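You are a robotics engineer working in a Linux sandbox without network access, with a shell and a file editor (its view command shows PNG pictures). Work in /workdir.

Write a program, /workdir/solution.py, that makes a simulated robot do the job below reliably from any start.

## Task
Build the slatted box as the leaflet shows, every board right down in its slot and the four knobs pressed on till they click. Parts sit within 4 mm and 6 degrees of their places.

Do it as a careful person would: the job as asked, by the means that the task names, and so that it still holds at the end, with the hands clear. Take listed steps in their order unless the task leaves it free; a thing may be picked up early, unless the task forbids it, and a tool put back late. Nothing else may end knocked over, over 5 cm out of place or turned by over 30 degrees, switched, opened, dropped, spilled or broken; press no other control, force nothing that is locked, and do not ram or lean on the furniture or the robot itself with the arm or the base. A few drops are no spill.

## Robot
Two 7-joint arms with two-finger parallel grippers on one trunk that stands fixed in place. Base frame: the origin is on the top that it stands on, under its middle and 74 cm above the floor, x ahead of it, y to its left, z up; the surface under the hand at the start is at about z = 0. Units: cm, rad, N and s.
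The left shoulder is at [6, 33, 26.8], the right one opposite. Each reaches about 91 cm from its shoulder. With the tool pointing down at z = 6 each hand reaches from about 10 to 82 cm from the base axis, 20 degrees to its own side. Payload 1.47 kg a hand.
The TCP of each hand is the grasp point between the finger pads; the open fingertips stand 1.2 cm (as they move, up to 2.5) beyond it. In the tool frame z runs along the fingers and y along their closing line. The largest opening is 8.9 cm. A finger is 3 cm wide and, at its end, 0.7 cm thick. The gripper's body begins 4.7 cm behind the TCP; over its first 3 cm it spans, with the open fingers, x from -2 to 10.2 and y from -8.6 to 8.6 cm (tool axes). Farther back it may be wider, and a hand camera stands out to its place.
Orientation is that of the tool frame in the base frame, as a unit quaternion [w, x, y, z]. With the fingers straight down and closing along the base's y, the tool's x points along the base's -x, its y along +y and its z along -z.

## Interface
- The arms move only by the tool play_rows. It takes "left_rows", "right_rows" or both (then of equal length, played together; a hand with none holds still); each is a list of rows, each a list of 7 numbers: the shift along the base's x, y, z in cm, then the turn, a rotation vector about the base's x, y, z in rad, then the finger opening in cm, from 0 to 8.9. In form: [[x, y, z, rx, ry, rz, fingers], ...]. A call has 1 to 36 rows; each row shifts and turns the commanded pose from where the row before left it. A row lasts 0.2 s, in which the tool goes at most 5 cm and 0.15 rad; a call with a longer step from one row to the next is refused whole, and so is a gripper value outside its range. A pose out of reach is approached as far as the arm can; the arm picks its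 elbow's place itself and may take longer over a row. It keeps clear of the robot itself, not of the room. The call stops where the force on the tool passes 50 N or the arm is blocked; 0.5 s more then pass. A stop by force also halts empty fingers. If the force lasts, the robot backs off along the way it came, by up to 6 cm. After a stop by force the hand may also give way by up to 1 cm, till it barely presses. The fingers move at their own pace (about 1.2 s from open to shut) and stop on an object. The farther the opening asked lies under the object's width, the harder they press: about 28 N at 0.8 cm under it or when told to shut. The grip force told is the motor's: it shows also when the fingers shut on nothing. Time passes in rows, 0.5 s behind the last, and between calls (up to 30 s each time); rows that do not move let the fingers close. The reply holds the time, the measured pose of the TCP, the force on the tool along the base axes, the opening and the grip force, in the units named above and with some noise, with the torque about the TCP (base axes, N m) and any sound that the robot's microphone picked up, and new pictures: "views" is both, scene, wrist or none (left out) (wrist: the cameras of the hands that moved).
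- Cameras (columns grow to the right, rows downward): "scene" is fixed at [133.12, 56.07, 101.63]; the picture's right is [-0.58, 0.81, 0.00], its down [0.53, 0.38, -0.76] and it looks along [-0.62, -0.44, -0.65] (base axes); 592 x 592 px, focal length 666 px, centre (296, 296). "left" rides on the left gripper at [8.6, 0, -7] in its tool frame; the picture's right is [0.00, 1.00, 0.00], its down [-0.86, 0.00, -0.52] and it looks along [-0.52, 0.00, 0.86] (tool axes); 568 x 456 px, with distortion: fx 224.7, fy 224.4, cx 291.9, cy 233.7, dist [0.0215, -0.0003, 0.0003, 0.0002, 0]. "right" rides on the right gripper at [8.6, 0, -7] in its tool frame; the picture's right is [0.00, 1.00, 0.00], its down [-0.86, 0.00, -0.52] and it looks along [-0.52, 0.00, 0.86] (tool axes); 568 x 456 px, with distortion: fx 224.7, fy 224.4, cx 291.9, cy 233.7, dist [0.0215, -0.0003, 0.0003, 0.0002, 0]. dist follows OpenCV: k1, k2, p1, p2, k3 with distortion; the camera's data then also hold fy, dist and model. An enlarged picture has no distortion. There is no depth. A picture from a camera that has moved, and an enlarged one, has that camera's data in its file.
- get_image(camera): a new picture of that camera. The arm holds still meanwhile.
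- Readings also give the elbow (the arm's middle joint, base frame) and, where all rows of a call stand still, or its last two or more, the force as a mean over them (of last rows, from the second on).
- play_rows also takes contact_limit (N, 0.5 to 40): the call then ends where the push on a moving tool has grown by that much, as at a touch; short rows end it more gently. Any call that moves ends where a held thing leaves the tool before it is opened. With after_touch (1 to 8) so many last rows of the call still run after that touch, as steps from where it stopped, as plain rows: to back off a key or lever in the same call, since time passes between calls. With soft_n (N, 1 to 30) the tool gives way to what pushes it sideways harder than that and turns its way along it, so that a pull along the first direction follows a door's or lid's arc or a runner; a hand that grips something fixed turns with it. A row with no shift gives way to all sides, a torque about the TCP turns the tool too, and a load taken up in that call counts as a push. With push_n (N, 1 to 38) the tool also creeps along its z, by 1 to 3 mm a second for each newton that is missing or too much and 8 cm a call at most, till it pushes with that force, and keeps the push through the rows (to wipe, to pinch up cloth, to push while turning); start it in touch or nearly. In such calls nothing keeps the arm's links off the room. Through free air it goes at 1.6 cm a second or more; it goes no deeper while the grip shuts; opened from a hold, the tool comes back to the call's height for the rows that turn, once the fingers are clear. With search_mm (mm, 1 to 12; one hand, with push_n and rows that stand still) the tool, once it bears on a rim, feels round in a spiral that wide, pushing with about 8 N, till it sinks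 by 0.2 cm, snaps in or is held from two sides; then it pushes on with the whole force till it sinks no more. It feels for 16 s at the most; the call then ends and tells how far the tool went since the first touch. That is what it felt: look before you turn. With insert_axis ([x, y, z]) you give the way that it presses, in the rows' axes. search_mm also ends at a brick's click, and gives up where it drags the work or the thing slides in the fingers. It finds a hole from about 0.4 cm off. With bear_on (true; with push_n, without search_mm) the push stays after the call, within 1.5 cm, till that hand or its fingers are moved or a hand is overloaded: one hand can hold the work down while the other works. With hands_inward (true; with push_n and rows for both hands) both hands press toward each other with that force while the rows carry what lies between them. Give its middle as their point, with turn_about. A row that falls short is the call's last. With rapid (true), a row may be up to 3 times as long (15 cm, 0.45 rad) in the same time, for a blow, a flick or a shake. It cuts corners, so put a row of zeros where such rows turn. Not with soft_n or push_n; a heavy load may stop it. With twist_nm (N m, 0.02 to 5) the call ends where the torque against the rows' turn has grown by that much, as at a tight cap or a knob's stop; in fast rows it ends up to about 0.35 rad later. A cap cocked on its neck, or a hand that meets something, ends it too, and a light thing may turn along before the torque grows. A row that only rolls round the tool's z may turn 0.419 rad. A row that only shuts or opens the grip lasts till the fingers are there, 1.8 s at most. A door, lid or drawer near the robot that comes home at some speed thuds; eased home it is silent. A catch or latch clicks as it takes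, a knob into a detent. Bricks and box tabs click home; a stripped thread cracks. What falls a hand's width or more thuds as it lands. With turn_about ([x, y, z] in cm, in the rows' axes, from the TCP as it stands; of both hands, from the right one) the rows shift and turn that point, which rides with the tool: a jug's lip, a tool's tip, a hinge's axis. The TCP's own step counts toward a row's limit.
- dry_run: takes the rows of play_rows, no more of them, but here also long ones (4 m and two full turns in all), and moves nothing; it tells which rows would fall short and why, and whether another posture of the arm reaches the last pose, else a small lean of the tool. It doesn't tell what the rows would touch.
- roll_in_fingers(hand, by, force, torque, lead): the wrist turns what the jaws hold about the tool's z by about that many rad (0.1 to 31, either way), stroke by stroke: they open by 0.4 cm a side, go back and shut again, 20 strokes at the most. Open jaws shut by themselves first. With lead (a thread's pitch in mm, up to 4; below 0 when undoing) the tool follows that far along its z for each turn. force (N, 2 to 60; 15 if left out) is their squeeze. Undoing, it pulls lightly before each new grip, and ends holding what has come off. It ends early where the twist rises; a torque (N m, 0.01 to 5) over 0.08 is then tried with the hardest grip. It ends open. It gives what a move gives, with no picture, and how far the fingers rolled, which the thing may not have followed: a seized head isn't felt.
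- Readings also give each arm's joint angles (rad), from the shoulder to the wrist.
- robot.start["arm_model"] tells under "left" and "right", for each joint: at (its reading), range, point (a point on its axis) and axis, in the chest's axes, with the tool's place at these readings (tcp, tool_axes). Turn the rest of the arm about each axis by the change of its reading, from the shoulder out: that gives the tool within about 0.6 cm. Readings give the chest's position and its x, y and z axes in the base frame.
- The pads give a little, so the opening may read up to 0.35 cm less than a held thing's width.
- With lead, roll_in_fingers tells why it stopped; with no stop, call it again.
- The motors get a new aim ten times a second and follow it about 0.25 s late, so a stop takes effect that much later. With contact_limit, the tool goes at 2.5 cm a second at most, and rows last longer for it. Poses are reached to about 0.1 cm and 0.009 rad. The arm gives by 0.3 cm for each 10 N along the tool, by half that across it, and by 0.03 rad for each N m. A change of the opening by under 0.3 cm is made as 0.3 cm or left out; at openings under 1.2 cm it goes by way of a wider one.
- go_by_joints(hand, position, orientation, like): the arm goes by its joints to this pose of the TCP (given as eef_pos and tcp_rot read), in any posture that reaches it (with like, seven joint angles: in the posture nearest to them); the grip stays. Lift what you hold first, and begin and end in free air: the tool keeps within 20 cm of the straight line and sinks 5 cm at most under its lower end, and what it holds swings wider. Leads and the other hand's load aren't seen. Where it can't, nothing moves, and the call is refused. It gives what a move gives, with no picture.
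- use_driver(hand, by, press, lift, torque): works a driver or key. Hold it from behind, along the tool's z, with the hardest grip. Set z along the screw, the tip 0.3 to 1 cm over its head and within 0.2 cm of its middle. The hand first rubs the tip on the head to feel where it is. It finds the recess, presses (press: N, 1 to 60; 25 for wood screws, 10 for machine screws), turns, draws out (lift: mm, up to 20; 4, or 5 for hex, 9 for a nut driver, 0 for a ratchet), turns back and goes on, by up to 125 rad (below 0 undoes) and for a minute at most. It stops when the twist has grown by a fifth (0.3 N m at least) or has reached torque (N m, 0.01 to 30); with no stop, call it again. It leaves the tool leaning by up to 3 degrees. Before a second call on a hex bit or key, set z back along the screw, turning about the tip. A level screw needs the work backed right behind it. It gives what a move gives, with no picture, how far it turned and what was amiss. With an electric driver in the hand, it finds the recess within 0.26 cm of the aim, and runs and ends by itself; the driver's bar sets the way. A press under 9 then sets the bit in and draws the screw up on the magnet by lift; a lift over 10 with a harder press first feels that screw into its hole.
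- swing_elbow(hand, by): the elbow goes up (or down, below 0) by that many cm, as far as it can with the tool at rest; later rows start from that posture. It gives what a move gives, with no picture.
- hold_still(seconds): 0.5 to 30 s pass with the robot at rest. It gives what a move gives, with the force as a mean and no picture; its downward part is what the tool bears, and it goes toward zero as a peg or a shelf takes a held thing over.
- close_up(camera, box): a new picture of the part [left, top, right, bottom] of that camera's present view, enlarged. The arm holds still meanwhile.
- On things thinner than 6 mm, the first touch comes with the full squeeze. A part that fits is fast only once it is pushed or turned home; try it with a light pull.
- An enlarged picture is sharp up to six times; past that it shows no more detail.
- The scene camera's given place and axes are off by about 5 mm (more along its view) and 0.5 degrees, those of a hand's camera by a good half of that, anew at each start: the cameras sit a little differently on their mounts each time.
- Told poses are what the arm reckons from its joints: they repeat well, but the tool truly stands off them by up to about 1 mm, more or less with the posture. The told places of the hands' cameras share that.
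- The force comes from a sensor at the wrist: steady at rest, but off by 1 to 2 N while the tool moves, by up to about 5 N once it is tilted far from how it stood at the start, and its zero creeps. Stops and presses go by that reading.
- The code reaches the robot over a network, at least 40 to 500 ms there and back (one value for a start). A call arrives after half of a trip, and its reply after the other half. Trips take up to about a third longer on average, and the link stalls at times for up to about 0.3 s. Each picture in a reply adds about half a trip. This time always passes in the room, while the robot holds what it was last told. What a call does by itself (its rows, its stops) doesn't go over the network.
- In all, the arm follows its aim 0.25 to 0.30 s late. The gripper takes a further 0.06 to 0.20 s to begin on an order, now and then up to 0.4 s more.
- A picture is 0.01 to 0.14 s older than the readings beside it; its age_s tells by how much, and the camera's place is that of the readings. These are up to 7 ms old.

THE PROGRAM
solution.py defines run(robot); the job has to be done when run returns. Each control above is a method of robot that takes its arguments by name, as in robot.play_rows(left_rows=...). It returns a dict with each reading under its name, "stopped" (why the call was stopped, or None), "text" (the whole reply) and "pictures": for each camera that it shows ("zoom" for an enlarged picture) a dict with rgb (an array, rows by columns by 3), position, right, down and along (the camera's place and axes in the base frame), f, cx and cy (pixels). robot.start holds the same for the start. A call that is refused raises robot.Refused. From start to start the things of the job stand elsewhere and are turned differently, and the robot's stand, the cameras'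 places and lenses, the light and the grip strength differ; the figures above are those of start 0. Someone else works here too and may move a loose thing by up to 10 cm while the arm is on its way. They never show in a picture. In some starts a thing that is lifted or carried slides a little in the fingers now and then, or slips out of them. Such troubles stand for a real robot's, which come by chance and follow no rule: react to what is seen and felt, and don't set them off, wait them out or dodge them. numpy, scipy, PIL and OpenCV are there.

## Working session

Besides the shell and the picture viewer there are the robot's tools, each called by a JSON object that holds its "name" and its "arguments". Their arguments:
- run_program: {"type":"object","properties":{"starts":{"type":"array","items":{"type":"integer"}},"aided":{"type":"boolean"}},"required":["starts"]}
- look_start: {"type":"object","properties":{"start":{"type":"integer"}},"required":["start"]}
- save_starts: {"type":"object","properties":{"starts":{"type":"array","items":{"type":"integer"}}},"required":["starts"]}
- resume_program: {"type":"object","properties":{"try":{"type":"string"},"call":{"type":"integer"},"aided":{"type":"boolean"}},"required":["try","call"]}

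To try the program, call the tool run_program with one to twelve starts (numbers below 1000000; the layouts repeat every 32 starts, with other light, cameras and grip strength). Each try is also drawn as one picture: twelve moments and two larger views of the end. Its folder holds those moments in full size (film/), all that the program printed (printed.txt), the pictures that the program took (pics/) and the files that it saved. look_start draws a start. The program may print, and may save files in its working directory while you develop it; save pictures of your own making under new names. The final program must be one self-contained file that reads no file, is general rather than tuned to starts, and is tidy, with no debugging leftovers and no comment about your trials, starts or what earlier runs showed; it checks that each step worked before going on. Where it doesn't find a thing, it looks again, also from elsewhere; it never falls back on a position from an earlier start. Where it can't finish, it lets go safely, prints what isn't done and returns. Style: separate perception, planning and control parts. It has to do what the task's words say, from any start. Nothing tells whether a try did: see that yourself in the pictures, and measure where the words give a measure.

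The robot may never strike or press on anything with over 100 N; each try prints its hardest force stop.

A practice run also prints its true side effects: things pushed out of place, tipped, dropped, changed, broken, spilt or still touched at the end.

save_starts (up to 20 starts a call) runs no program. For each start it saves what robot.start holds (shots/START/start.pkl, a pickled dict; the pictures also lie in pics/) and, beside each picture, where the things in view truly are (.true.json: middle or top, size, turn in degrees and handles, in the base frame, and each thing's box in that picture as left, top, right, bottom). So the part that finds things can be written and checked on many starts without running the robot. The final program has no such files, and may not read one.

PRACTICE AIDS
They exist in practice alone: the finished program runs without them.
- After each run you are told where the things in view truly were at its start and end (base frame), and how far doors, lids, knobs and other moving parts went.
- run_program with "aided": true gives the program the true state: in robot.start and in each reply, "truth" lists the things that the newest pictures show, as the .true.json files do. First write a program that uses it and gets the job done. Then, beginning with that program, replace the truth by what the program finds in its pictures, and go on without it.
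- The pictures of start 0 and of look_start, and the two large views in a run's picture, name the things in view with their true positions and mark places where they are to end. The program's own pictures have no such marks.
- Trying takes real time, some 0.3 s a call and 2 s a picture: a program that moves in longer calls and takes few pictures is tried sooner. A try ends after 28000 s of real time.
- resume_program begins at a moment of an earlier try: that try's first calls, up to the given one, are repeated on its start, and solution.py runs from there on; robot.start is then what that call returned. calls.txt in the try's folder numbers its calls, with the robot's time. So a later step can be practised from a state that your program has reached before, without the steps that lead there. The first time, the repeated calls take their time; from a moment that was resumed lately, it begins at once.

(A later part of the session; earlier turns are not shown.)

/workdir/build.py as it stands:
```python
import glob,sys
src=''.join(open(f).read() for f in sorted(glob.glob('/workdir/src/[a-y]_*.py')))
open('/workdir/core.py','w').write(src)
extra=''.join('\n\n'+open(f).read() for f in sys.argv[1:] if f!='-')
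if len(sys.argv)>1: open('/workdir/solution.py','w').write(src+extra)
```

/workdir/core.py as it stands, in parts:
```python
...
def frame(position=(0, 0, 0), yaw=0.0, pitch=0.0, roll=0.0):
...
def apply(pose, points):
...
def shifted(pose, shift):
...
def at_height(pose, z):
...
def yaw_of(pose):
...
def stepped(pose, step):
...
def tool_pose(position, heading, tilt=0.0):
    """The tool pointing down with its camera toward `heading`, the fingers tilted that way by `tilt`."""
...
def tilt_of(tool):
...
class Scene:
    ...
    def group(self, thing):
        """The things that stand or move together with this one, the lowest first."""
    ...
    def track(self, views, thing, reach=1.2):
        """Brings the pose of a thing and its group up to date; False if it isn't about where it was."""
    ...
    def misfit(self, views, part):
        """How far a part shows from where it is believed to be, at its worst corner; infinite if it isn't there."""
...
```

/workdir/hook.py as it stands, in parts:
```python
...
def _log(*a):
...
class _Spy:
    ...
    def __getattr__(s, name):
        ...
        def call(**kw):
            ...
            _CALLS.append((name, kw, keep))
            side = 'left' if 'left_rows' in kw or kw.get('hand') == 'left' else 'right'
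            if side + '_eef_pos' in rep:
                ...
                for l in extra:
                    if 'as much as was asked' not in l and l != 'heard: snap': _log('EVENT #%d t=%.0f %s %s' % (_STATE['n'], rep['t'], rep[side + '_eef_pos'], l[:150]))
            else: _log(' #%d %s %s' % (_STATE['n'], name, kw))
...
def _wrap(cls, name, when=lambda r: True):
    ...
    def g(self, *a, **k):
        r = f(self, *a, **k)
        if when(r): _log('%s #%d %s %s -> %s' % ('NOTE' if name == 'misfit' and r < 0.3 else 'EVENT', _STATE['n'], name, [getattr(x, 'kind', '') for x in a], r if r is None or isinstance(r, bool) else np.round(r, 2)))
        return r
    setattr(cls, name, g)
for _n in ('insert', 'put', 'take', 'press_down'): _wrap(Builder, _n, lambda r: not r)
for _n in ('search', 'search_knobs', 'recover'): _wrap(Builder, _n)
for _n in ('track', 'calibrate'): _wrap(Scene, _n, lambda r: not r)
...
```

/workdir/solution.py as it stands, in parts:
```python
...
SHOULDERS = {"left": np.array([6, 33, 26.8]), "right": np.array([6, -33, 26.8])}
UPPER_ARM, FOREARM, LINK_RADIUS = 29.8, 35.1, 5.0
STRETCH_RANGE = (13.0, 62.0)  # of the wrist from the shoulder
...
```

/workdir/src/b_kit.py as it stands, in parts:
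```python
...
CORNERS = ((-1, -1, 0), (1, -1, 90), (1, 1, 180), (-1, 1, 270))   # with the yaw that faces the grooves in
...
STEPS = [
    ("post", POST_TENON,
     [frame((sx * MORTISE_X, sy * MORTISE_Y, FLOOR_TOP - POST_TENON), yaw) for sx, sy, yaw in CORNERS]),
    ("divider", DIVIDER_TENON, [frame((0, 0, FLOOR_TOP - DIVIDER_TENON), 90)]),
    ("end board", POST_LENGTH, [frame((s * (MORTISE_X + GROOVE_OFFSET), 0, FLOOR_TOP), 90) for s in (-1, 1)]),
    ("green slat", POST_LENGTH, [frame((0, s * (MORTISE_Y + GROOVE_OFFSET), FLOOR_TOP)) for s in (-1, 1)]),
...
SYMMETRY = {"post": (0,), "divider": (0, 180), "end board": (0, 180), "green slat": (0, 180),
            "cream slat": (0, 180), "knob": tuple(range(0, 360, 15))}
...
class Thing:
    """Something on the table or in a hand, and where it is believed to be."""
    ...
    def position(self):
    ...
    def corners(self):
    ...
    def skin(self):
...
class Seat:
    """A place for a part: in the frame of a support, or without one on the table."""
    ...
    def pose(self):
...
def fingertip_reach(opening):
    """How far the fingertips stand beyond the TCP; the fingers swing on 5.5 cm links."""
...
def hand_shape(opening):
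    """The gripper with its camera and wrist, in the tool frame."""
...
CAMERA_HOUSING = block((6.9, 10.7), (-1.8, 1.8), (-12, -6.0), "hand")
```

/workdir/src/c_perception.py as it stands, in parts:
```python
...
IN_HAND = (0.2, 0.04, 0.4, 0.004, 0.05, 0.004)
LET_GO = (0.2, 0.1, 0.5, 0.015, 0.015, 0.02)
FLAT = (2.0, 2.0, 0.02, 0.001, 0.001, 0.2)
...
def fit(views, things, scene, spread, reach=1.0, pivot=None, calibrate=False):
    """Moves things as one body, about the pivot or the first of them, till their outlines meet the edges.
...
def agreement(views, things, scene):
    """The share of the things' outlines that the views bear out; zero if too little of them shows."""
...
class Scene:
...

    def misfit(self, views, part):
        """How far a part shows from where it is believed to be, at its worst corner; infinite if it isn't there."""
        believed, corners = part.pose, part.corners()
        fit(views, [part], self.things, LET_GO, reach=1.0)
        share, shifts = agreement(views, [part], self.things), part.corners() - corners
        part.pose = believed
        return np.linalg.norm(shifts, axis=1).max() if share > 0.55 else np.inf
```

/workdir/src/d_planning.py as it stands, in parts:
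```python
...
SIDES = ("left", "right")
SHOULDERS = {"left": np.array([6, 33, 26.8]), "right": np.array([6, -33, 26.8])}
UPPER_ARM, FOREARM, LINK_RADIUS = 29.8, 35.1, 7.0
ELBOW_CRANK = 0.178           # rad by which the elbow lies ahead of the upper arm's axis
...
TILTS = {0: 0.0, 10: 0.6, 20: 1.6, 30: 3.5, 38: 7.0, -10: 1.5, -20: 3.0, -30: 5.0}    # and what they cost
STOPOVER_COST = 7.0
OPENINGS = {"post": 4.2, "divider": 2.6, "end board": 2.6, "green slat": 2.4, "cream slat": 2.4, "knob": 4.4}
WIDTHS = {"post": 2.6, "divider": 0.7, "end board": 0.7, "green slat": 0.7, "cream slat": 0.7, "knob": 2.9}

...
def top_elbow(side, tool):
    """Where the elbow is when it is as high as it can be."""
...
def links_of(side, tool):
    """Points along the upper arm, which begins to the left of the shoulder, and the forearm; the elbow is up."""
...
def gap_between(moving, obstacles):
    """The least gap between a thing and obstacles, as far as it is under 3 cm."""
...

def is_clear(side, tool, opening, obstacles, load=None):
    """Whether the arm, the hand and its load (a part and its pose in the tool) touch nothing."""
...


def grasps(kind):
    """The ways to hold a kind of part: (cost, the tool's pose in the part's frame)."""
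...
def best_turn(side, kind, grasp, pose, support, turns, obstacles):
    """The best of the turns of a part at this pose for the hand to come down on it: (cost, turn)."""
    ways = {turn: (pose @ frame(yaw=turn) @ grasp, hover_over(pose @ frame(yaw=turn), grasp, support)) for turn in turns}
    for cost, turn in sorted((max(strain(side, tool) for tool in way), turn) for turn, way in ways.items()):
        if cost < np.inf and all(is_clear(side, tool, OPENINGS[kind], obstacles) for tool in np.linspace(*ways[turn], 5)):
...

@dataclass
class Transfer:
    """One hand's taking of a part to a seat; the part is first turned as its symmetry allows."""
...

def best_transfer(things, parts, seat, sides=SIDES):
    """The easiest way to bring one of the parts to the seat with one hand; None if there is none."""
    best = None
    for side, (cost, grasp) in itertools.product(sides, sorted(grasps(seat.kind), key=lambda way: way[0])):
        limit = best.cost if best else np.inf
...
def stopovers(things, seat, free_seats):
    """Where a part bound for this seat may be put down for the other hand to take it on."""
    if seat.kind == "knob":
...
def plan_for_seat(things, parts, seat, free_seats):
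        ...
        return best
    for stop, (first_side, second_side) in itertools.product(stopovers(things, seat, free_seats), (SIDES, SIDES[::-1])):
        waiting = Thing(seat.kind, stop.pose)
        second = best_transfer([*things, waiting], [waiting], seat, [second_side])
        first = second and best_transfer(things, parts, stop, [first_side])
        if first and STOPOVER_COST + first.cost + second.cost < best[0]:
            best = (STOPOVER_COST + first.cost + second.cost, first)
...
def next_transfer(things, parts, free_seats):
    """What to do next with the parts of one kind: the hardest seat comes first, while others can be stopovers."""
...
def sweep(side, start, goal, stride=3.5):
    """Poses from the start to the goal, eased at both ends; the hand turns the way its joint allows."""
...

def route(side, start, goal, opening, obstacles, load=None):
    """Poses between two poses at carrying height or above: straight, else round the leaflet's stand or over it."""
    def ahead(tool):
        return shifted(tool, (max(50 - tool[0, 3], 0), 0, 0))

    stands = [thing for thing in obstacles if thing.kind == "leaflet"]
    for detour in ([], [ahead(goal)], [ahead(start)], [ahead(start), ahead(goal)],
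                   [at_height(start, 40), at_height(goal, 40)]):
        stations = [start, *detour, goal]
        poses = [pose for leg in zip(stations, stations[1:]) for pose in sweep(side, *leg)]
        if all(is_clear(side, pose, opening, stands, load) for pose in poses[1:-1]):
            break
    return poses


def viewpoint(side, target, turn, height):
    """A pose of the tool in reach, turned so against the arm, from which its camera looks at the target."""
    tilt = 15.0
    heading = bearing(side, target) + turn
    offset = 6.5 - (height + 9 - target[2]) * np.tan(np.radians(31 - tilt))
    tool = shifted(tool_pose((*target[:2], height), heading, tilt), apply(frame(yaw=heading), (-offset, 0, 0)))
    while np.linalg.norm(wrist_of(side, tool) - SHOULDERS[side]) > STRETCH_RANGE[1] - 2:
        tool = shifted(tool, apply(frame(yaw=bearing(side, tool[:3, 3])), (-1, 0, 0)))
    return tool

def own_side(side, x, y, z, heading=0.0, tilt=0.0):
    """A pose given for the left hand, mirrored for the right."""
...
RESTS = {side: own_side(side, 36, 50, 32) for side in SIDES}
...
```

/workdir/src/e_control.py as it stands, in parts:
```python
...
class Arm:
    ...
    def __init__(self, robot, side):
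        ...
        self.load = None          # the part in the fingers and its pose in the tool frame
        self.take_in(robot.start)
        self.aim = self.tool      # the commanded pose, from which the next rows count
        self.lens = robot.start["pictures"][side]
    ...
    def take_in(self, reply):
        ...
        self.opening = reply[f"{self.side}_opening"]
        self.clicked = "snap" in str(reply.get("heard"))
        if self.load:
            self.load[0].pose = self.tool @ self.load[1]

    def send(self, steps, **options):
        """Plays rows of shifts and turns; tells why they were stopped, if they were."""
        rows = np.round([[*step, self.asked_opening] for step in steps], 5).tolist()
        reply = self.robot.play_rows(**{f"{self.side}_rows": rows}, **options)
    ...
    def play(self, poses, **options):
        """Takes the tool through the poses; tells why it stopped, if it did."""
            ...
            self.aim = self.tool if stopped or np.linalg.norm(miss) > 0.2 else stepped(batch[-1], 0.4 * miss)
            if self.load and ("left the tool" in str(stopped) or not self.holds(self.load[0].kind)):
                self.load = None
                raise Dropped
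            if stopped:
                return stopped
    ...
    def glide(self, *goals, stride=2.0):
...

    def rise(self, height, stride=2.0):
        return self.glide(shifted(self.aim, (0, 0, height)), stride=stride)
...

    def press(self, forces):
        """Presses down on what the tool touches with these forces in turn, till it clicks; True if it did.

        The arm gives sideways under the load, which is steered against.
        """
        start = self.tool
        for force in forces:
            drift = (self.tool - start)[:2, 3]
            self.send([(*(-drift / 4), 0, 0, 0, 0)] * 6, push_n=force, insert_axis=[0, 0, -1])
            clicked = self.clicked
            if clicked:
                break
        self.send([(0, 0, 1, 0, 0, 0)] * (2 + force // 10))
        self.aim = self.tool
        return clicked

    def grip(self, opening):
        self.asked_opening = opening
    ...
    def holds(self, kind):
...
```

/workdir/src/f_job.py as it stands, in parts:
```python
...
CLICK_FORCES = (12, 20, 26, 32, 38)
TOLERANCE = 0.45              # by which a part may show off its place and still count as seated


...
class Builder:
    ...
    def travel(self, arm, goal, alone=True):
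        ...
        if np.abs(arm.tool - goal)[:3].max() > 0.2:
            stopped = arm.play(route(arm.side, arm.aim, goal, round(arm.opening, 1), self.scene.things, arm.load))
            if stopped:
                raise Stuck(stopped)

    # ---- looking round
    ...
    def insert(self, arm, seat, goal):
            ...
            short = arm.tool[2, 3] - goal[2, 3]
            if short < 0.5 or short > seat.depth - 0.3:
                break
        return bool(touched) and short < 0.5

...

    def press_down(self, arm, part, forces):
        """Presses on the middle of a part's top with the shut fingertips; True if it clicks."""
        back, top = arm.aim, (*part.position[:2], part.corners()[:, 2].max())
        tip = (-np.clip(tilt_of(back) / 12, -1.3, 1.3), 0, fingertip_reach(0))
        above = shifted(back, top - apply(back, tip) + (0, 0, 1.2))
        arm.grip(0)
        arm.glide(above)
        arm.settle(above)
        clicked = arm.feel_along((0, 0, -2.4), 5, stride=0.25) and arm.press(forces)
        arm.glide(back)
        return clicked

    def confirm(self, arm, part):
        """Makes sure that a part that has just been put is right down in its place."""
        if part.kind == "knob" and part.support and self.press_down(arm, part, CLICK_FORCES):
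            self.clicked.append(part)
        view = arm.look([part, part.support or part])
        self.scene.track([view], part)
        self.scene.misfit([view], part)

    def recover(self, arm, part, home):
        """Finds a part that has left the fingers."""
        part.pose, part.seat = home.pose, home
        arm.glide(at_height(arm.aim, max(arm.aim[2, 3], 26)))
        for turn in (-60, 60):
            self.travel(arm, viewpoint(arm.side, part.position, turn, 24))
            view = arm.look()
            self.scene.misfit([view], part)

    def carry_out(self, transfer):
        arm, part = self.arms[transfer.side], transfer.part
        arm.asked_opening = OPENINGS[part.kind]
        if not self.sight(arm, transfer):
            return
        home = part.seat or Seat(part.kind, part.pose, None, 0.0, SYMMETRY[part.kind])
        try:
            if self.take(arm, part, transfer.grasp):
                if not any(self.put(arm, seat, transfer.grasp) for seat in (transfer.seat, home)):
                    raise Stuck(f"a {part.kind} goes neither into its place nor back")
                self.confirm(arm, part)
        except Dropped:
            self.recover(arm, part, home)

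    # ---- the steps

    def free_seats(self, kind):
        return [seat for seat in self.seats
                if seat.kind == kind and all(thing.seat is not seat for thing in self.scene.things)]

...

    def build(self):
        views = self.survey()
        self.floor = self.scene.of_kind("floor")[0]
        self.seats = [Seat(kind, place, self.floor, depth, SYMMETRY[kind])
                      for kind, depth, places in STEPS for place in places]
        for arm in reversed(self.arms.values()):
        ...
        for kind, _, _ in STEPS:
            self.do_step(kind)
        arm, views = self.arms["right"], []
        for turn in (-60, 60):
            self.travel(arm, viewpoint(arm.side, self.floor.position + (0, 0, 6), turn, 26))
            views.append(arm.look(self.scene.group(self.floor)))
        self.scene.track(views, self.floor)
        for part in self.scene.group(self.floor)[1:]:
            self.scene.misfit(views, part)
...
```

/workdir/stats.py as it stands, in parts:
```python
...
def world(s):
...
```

```bash
cd /workdir && python - <<'EOF'
p='src/d_planning.py'; s=open(p).read()
a=s.index('def is_clear'); b=s.index('def grasps')
s=s[:a]+'''def crowding(side, tool, opening, obstacles, load=None):
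    """What it costs that the arm, the hand or its load come close to things; infinite where they touch."""
    bodies = [Thing("hand", tool, [*hand_shape(opening), CAMERA_HOUSING])]
    if load:
        bodies.append(Thing(load[0].kind, tool @ load[1]))
    stands = [thing for thing in obstacles if thing.kind == "leaflet"]
    others = [thing for thing in obstacles if thing not in stands]
    room = min([cdist(stand.skin(), links_of(side, tool)).min() - LINK_RADIUS for stand in stands] + [1.0])
    for body in bodies:
        room = min(room, gap_between(body, stands) / 1.2, gap_between(body, others) / 0.25) if room > 0 else room
    return 20 * (1 - room) if room > 0 else np.inf


'''+s[b:]
s=s.replace("29.8, 35.1, 7.0","29.8, 35.1, 6.5")
a=s.index('    for cost, turn in sorted((max(strain'); b=s.index('@dataclass\nclass Transfer')
s=s[:a]+'''    best = (np.inf, 0)
    for effort, turn in sorted((max(strain(side, tool) for tool in way), turn) for turn, way in ways.items()):
        cost = effort
        for tool in np.linspace(*ways[turn], 5):
            if cost < best[0]:
                cost = max(cost, effort + crowding(side, tool, OPENINGS[kind], obstacles))
        best = min(best, (cost, turn))
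    return best


'''+s[b:]
s=s.replace('''    for stop, (first_side, second_side) in itertools.product(stopovers(things, seat, free_seats), (SIDES, SIDES[::-1])):
        waiting = Thing(seat.kind, stop.pose)
        second = best_transfer([*things, waiting], [waiting], seat, [second_side])
        first = second and best_transfer(things, parts, stop, [first_side])
''','''    for stop in stopovers(things, seat, free_seats):
        waiting = Thing(seat.kind, stop.pose, seat=stop)
        second = best_transfer([*things, waiting], [waiting], seat)
        first = second and STOPOVER_COST + second.cost < best[0] and best_transfer(things, parts, stop)
''')
s=s.replace('''def best_transfer(things, parts, seat, sides=SIDES):''','''def best_transfer(things, parts, seat):''').replace('itertools.product(sides, sorted(','itertools.product(SIDES, sorted(')
s=s.replace('''may be put down for the other hand to take it on.''','''may be put down, to be taken on with another grasp or hand.''')
a=s.index('def route'); b=s.index('def viewpoint')
s=s[:a]+'''def route(side, start, goal, opening, obstacles, load=None):
    """Stations between two poses at carrying height or above: straight, else round the leaflet's stand or over it."""
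    def ahead(tool):
        return shifted(tool, (max(50 - tool[0, 3], 0), 0, 0))

    def cost_of(stations):
        poses = [pose for leg in zip([start, *stations], stations) for pose in sweep(side, *leg)]
        return max(crowding(side, pose, opening, stands, load) for pose in poses[1:-1])

    stands = [thing for thing in obstacles if thing.kind == "leaflet"]
    best = (np.inf, [goal])
    for detour in ([], [ahead(goal)], [ahead(start)], [ahead(start), ahead(goal)],
                   [at_height(start, 40), at_height(goal, 40)]):
        if best[0] > 0:
            best = min(best, (cost_of([*detour, goal]), [*detour, goal]), key=lambda way: way[0])
    stations = []
    for leg in zip([start, *best[1]], best[1]):
        poses = sweep(side, *leg)
        stations += [poses[stretch[-1]] for stretch in np.array_split(range(len(poses)), 1 + len(poses) // LEG_ROWS)]
    return stations


'''+s[b:]
s=s.replace('''STOPOVER_COST = 7.0
''','''STOPOVER_COST = 7.0
LEG_ROWS = 16                 # a way of more rows is split, so that the elbow can be raised in between
''')
open(p,'w').write(s)

p='src/e_control.py'; s=open(p).read()
s=s.replace('''        self.clicked = "snap"''','''        self.elbow = np.array(reply[f"{self.side}_elbow"])
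        self.wrist_roll = reply[f"{self.side}_joint angles"][-1]
        self.clicked = "snap"''')
s=s.replace('''            if self.load and ("left the tool" in str(stopped) or not self.holds(self.load[0].kind)):
                self.load = None
                raise Dropped
            if stopped:''','''            if stopped:''')
s=s.replace('''        if self.load:
            self.load[0].pose = self.tool @ self.load[1]
''','''        if self.load:
            self.load[0].pose = self.tool @ self.load[1]
            if "left the tool" in str(reply["stopped"]) or not self.holds(self.load[0].kind):
                self.load, self.aim = None, self.tool
                raise Dropped
''')
s=s.replace('''    def rise(self''','''    def untwist(self):
        """Rolls the hand to the middle of its joint's range."""
        turn = self.wrist_roll * (1 if self.side == "right" else -1)
        self.play([stepped(self.aim, (0, 0, 0, 0, 0, turn * share)) for share in np.linspace(0, 1, 13)[1:]])

    def raise_elbow(self):
        """The elbow drifts as the arm moves; up, it keeps the arm off the leaflet's stand."""
        if np.linalg.norm(self.elbow - top_elbow(self.side, self.tool)) > 4:
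            self.take_in(self.robot.swing_elbow(hand=self.side, by=30))
            self.aim = self.tool

    def rise(self''')
open(p,'w').write(s)

p='src/f_job.py'; s=open(p).read()
s=s.replace('''            stopped = arm.play(route(arm.side, arm.aim, goal, round(arm.opening, 1), self.scene.things, arm.load))
            if stopped:
                raise Stuck(stopped)
''','''            for station in route(arm.side, arm.aim, goal, round(arm.opening, 1), self.scene.things, arm.load):
                stopped = arm.glide(station, stride=3.5)
                if stopped:
                    raise Stuck(stopped)
                arm.raise_elbow()
''')
s=s.replace('''            if short < 0.5 or short > seat.depth - 0.3:
                break
''','''            if short < 0.5:
                break
''')
s=s.replace('''    def build(self):
        views = self.survey()
''','''    def build(self):
        for arm in self.arms.values():
            arm.untwist()
        views = self.survey()
''')
a=s.index('    def confirm'); b=s.index('    def recover')
s=s[:a]+'''    def inspect(self, kinds):
        """Looks at the box from two corners: the parts of these kinds that don't show in their places."""
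        centre = self.floor.position + (0, 0, 5)
        arm = min(self.arms.values(), key=lambda arm: np.linalg.norm((centre - arm.tool[:3, 3])[:2]))
        parts = [part for part in self.scene.group(self.floor) if part.kind in kinds and part.seat]
        views = []
        for spot in corner_views(arm.side, self.floor.pose, self.scene.things):
            self.travel(arm, spot)
            views.append(arm.look(self.scene.group(self.floor)))
        if not self.scene.track(views, self.floor):
            self.search(self.floor)
        return [part for part in parts if self.scene.misfit(views, part) > TOLERANCE]

'''+s[b:]
s=s.replace('''                self.confirm(arm, part)
''','''                if part.kind == "knob" and part.support and self.press_down(arm, part, CLICK_FORCES):
                    self.clicked.append(part)
''')
a=s.index('            self.do_step(kind)\n'); b=s.index('def run')
s=s[:a]+'''            self.do_step(kind)
            self.inspect([kind])
        for arm in self.arms.values():
            self.travel(arm, RESTS[arm.side], alone=False)


'''+s[b:]
s=s.replace('''            view = arm.look()
            self.scene.misfit([view], part)
''','''            view = arm.look()
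            if part.kind == "knob":
                return self.search_knobs()
            if self.scene.misfit([view], part) < 1:
                return
        raise Stuck("dropped")
''')
open(p,'w').write(s)

p='src/d_planning.py'; s=open(p).read()
s=s.replace('''def own_side''','''def corner_views(side, floor, obstacles):
    """Two poses of the tool from which its camera looks aslant at the box, over two of its corners."""
    ways = []
    for sx, sy, _ in CORNERS:
        camera = apply(floor, (11 * sx, 17 * sy, 21))
        heading = yaw_of(floor) + np.degrees(np.arctan2(17 * sy, 11 * sx))
        for turn, tilt, offset in ((0, 5, 8), (180, 38, 2.5)):
            tool = shifted(tool_pose(camera, heading + turn, tilt), apply(frame(yaw=heading + turn), (-offset, 0, 0)))
            ways.append((strain(side, tool) + crowding(side, tool, 8.9, obstacles), len(ways) // 2, tool))
    ways.sort(key=lambda way: way[0])
    return [ways[0][2], next(tool for _, corner, tool in ways if corner != ways[0][1])]


def own_side''')
open(p,'w').write(s)
EOF
python build.py; cat > tplan.py <<'EOF'
from dv import *
import sys
L=pickle.load(open('leaflets.pkl','rb'))
for s in [int(a) for a in sys.argv[1:]]:
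    W=stats.world(s)+[Thing('leaflet',L[s])]; fl=[t for t in W if t.kind=='floor'][0]; o='%2d'%s; [setattr(t,'seat',Seat(t.kind,t.pose,fl,1,(0,))) for t in W if t.kind!='knob']; t0=time.time()
    for kind,depth,places in STEPS:
        seats=[Seat(kind,p,fl,depth,SYMMETRY[kind]) for p in places]; o+=' |'
        for _ in range(9):
            parts=[t for t in W if t.kind==kind and t.seat not in seats]
            free=[q for q in seats if all(t.seat is not q for t in W)]
            if not free: break
            tr=next_transfer(W,parts,free)
            if not tr: o+=' FAIL'; break
            c,turn=best_turn(tr.side,kind,tr.grasp,tr.seat.pose,tr.seat.support,tr.seat.turns,[t for t in W if t is not tr.part])
            tr.part.pose=tr.seat.pose@frame(yaw=turn); tr.part.seat=tr.seat
            o+=' %s%d%s'%(tr.side[0],round(tilt_of(tr.grasp)),'' if tr.seat in seats else '*')
            if tr.cost>8: o+='(%.0f)'%tr.cost
    print(o,'%.0fs'%(time.time()-t0),flush=True)
EOF
cat > t14.py <<'EOF'
from dv import *
L=pickle.load(open('leaflets.pkl','rb'))
for s in range(32):
    W=stats.world(s)+[Thing('leaflet',L[s])]; fl=[t for t in W if t.kind=='floor'][0]
    print(s,[[ (round(strain(side,t)+crowding(side,t,8.9,W),1).item(),round(tilt_of(t))) for t in corner_views(side,fl.pose,W)] for side in SIDES],end='; ')
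EOF
python t14.py
```

```text
0 [[(0.1, 38), (inf, 5)], [(0.3, 38), (0.4, 5)]]; 1 [[(0.0, 38), (0.4, 5)], [(0.3, 5), (0.8, 5)]]; 2 [[(0.4, 38), (0.9, 38)], [(0.1, 38), (1.6, 5)]]; 3 [[(0.1, 38), (1.0, 5)], [(0.2, 38), (0.5, 5)]]; 4 [[(0.0, 38), (0.8, 38)], [(0.0, 38), (0.8, 5)]]; 5 [[(0.0, 38), (0.9, 5)], [(0.1, 5), (0.3, 5)]]; 6 [[(0.1, 38), (1.4, 5)], [(0.1, 38), (0.5, 38)]]; 7 [[(0.4, 38), (0.8, 38)], [(0.0, 38), (0.4, 5)]]; Traceback (most recent call last):
  File "/workdir/t14.py", line 5, in <module>
    print(s,[[ (round(strain(side,t)+crowding(side,t,8.9,W),1).item(),round(tilt_of(t))) for t in corner_views(side,fl.pose,W)] for side in SIDES],end='; ')
                ^^^^^^^^^^^^^^^^^^^^^^^^^^^^^^^^^^^^^^^^^^^^^^^^^^^
AttributeError: 'float' object has no attribute 'item'
```

```bash
cd /workdir && python - <<'EOF'
p='src/d_planning.py'; s=open(p).read()
a=s.index('def corner_views'); b=s.index('def own_side'); s=s[:a]+s[b:]
open(p,'w').write(s)

p='src/c_perception.py'; s=open(p).read()
s=s.replace("LET_GO = (0.2, 0.1, 0.5, 0.015, 0.015, 0.02)","LET_GO = (0.1, 0.1, 0.5, 0.01, 0.005, 0.01)")
a=s.index('    def misfit')
s=s[:a]+'''    def misfit(self, views, part):
        """How far a part shows from where it is believed to be; infinite if it doesn't show there."""
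        believed = part.pose
        fit(views, [part], self.things, LET_GO, reach=1.0)
        share, shift = agreement(views, [part], self.things), (part.pose - believed)[:3, 3]
        part.pose = believed
        return np.linalg.norm(shift) if share > 0.55 else np.inf
'''
open(p,'w').write(s)

p='src/f_job.py'; s=open(p).read()
a=s.index('    def press_down'); b=s.index('    def recover')
s=s[:a]+'''    def press_down(self, arm, part, forces):
        """Presses on the middle of a part's top with the shut fingertips: by how much the top is then too high."""
        back, top = arm.aim, (*part.position[:2], part.corners()[:, 2].max())
        tip = (-np.clip(tilt_of(back) / 12, -1.3, 1.3), 0, fingertip_reach(0))
        above = shifted(back, top - apply(back, tip) + (0, 0, 1.5))
        arm.grip(0)
        arm.glide(above)
        arm.settle(above)
        touched = arm.feel_along((0, 0, -2.8), 5, stride=0.25)
        lowest = apply(arm.press(forces) if touched else arm.tool, tip)
        arm.asked_opening = OPENINGS[part.kind]
        arm.glide(shifted(arm.aim, (0, 0, 1)), back)
        if not touched:
            raise Dropped
        return lowest[2] - top[2]

    def confirm(self, arm, part):
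        """Makes sure that a part that has just been let go is right down in its place; False if it isn't."""
        if part.kind == "knob" and part.seat in self.seats:
            for _ in range(2):
                clicks = arm.clicks
                height = self.press_down(arm, part, CLICK_FORCES)
                if arm.clicks > clicks:
                    self.clicked.append(part)
                    return True
            return height < TOLERANCE
        view = arm.look([part, part.support or part])
        self.scene.track([view], part)
        return self.scene.misfit([view], part) < TOLERANCE or self.press_down(arm, part, SEATING_FORCES) < TOLERANCE

'''+s[b:]
s=s.replace('''TOLERANCE = 0.45              # by which a part may show off its place and still count as seated
''','''SEATING_FORCES = (8, 14)
TOLERANCE = 0.3               # by which a part may be off its place and still count as seated
''')
a=s.index('    def carry_out'); b=s.index('    # ---- the steps')
s=s[:a]+'''    def carry_out(self, transfer):
        arm, part = self.arms[transfer.side], transfer.part
        arm.asked_opening = OPENINGS[part.kind]
        if not self.sight(arm, transfer):
            return
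        home = part.seat or Seat(part.kind, part.pose, None, 0.0, SYMMETRY[part.kind])
        try:
            for _ in range(3):
                if not self.take(arm, part, transfer.grasp):
                    return
                if not any(self.put(arm, seat, transfer.grasp) for seat in (transfer.seat, home)):
                    raise Stuck(f"a {part.kind} goes neither into its place nor back")
                if self.confirm(arm, part):
                    return
            raise Stuck(f"a {part.kind} doesn't go right down")
        except Dropped:
            self.recover(arm, part, home)

'''+s[b:]
s=s.replace('''            self.do_step(kind)
            self.inspect([kind])
''','''            self.do_step(kind)
''')
open(p,'w').write(s)

p='src/e_control.py'; s=open(p).read()
s=s.replace('''        self.clicked = "snap" in str(reply.get("heard"))
''','''        self.clicks += "snap" in str(reply.get("heard"))
''')
s=s.replace('''        self.take_in(robot.start)
''','''        self.clicks = 0           # how many have been heard
        self.take_in(robot.start)
''')
a=s.index('    def press'); b=s.index('    def grip')
s=s[:a]+'''    def press(self, forces):
        """Presses down with these forces in turn till it clicks, and eases off: the tool's pose at the last force.

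        The arm gives sideways under the load, which is steered against.
        """
        start, clicks = self.tool, self.clicks
        for force in forces:
            drift = (self.tool - start)[:2, 3]
            self.send([(*(-drift / 4), 0, 0, 0, 0)] * 6, push_n=force, insert_axis=[0, 0, -1])
            if self.clicks > clicks:
                break
        pressed = self.tool
        self.send([(0, 0, 1, 0, 0, 0)] * (2 + force // 10))
        self.aim = self.tool
        return pressed

'''+s[b:]
open(p,'w').write(s)

p='hook.py'; s=open(p).read()
s=s.replace("r if r is None or isinstance(r, bool) else np.round(r, 2)","round(float(r), 2) if isinstance(r, float) else r")
s=s.replace("('insert', 'put', 'take', 'press_down')","('insert', 'put', 'take', 'confirm')").replace("('search', 'search_knobs', 'recover')","('search', 'search_knobs', 'recover', 'press_down')")
s=s.replace("'NOTE' if name == 'misfit' and r < 0.3 else","'NOTE' if name == 'misfit' and r < 0.3 or name == 'press_down' and a[1].kind == 'knob' else")
s=s.replace("if 'as much as was asked' not in l and l != 'heard: snap':","if 'as much as was asked' not in l and l != 'heard: snap' and not (name == 'swing_elbow' and 'out of reach' in l):")
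s=s.replace("""            side = 'left' if""","""            if 'truth' in rep and rep.get('pictures'):
                for q in rep['truth']:
                    if q['tilt'] > 12 and q['name'] != 'leaflet': _log('TILTED #%d' % _STATE['n'], q['name'], q['centre'], q['yaw'], q['tilt'])
            side = 'left' if""")
open(p,'w').write(s)
EOF
cat > ev.sh <<'EOF'
#!/bin/bash
# compact events of a batch: ev.sh 016
for d in /workdir/runs/$1_*; do echo "== $(basename $d): $(tail -2 $d/printed.txt | tr '\n' ' ' | cut -c1-150) snaps $(grep -c 'heard: snap' $d/log.txt)"; grep -E "^EVENT|^TILTED|Error" $d/log.txt | cut -c1-${2:-170} | head -${3:-14}; done
EOF
chmod +x ev.sh; python build.py hook.py; (python tplan.py $(seq 0 2 31) > tp0.txt & python tplan.py $(seq 1 2 31) > tp1.txt; wait); sort -n tp0.txt tp1.txt
```

```text
 0 | l20* r20 l20* r10 l20 l0 | l20 | r30 l10 | r0 r0 | r0 r0 | r10 r10 r0 r0 25s
 1 | l20 l0 l0 l0 | l0 | l10 l0 | r0 r0 | r0 r0 | r10 r0 r0 r0 22s
 2 | l20 l20 l0 l0 | l0 | r30(18) l0 | r-10*(20) l10 FAIL | l38(13) FAIL | l20 l10 l10 l10 50s
 3 | r30 l20 l0 l0 | l0 | r20 l0 | r0 r0 | r0 r0 | l10 r10 r0 r-30 22s
 4 | l20 l10 l0 l0 | l0 | r10 l0 | r10 r0 | r10 r0 | l0 r0 r0 r0 23s
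 5 | l20 l10 l0 l0 | l0 | r0 l0 | r0 r0 | r0 r0 | r0 r0 r0 l0 23s
 6 | l30 l20 l0 l0 | r10 | r10 l0 | r0 r0 | r0 r0 | r0 l10 r0 r-10 20s
 7 | l30 l20 l0 l0 | l0 | r30 l0 | r0 r0 | r0 r0 | r10 r0 r0 r0 20s
 8 | l0* l10 r0 l30 l0 | r0 | r0 r0 | r0 r0(15) | r-10 r0(11) | r0 r10 r30 r-20(16) 64s
 9 | l20 l10 l0 l0 | l0 | r0 l0 | r0 r0 | r0 r0 | r10 r0 r0 r0 18s
10 | l20 l20 l0 l0 | l0 | l0 FAIL | l38(31) FAIL | l30(9) FAIL | l20 l10 l20 l30 27s
11 | l0* r20 l0* r0 l0* r0 l0 | r10 | l10 r0 | r0 r0 | r0 r0 | r10 r0 r0 r0 34s
12 | l20 l10 l0 l0 | l0 | l20 l0 | r10 r0 | r10 r0 | r10 l10 r0 r0 18s
13 | r10 l10 l0 l0 | l0 | l10 l0 | r0 r0 | r0 r0 | l0 r0 r0 r0 22s
14 | l20 l0 l0 l0 | l0 | l10 l0 | r20(14) r10(18) | l20 r10(15) | l10 l0 l10 l20 33s
15 | l20 l0 l0 l0 | l0 | l10 l0 | r0 r0 | r0 r0 | r0 r0 r0 r0 30s
16 | l10 l0 l10 l0 | l0 | l0 l0 | r0 r0 | r0 r0 | r10 r0 r0 r0 20s
17 | l30 l20 l0 l0 | l10 | r10 l0 | r0 r0 | r0 r0 | r10 r10 r0 r0 22s
18 | r30 l20 l10 l0 | l10 | r20 l0 | r0 r0 | r0 r0 | r10 r10 r0 r0 21s
19 | l10* r20 l10* r0 l10 l0 | r10 | r10 l0 | r0 r0 | r0 r0 | r10 r0 r0 r0 26s
20 | l20 l20 l0 l0 | l0 | r30 l0 | r10 r0 | r10 r0 | l20 r0 r0 r-20 21s
21 | l10 l0 l0 l10 | l0 | l0 l0 | r10 r0 | r10 r0 | l0 l0 r0 r0 22s
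22 | l10 l0 l0 l0 | l0 | l0 l0 | r0 r0 | r0 r0 | l10 r0 r0 r0 27s
23 | l10 l0 l0 l0 | l0 | l0 l0 | r0 r0 | r0 r0 | l0 r0 r0 r0 22s
24 | l0* r10 l0* r0 l0* r0 l0 | r10 | r10 l10 | r0 r0 | r0 r0 | r0 r0 r0 r0 32s
25 | l20 l0 l0 l0 | l0 | l10 l0 | r0 r0 | r0 r0 | r0 l0 r0 r0 29s
26 | r20 r20 l0 l0 | r10 | r0 l0 | r0 r0 | r0 r0 | r0 r0 r0 r0 16s
27 | l20 l10 l0 l0 | l0 | l10 l0 | r0 r0 | r0 r0 | l0 r0 r0 r0 25s
28 | l20 l10 l0 l0 | l0 | l10 l0 | r10 r0 | r10 r0 | l10 r0 r0 r0 22s
29 | l30 l10 l0 l0 | l0 | l10 l0 | r10 r0 | r10 r0 | l10 r0 r0 r0 34s
30 | l30 l20 l0 l0 | l10 | r0 l0 | r0 r0 | r0 r0 | r10 r0 r-10 l20 24s
31 | l20 l20 l0 l0 | l0 | l0* r10 l0 | r30 r0 | l30 r0 | r10 r10 FAIL 34s
```

```bash
cd /workdir && python - <<'EOF'
p='src/d_planning.py'; s=open(p).read()
s=s.replace("29.8, 35.1, 6.5","29.8, 35.1, 5.0")
s=s.replace("room = min([cdist(stand.skin(), links_of(side, tool)).min() - LINK_RADIUS for stand in stands] + [1.0])","room = min([(cdist(stand.skin(), links_of(side, tool)).min() - LINK_RADIUS) / 2.5 for stand in stands] + [1.0])")
s=s.replace("return 20 * (1 - room)","return 30 * (1 - room)")
open(p,'w').write(s)
EOF
python build.py hook.py
```

```text
(no output)
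```

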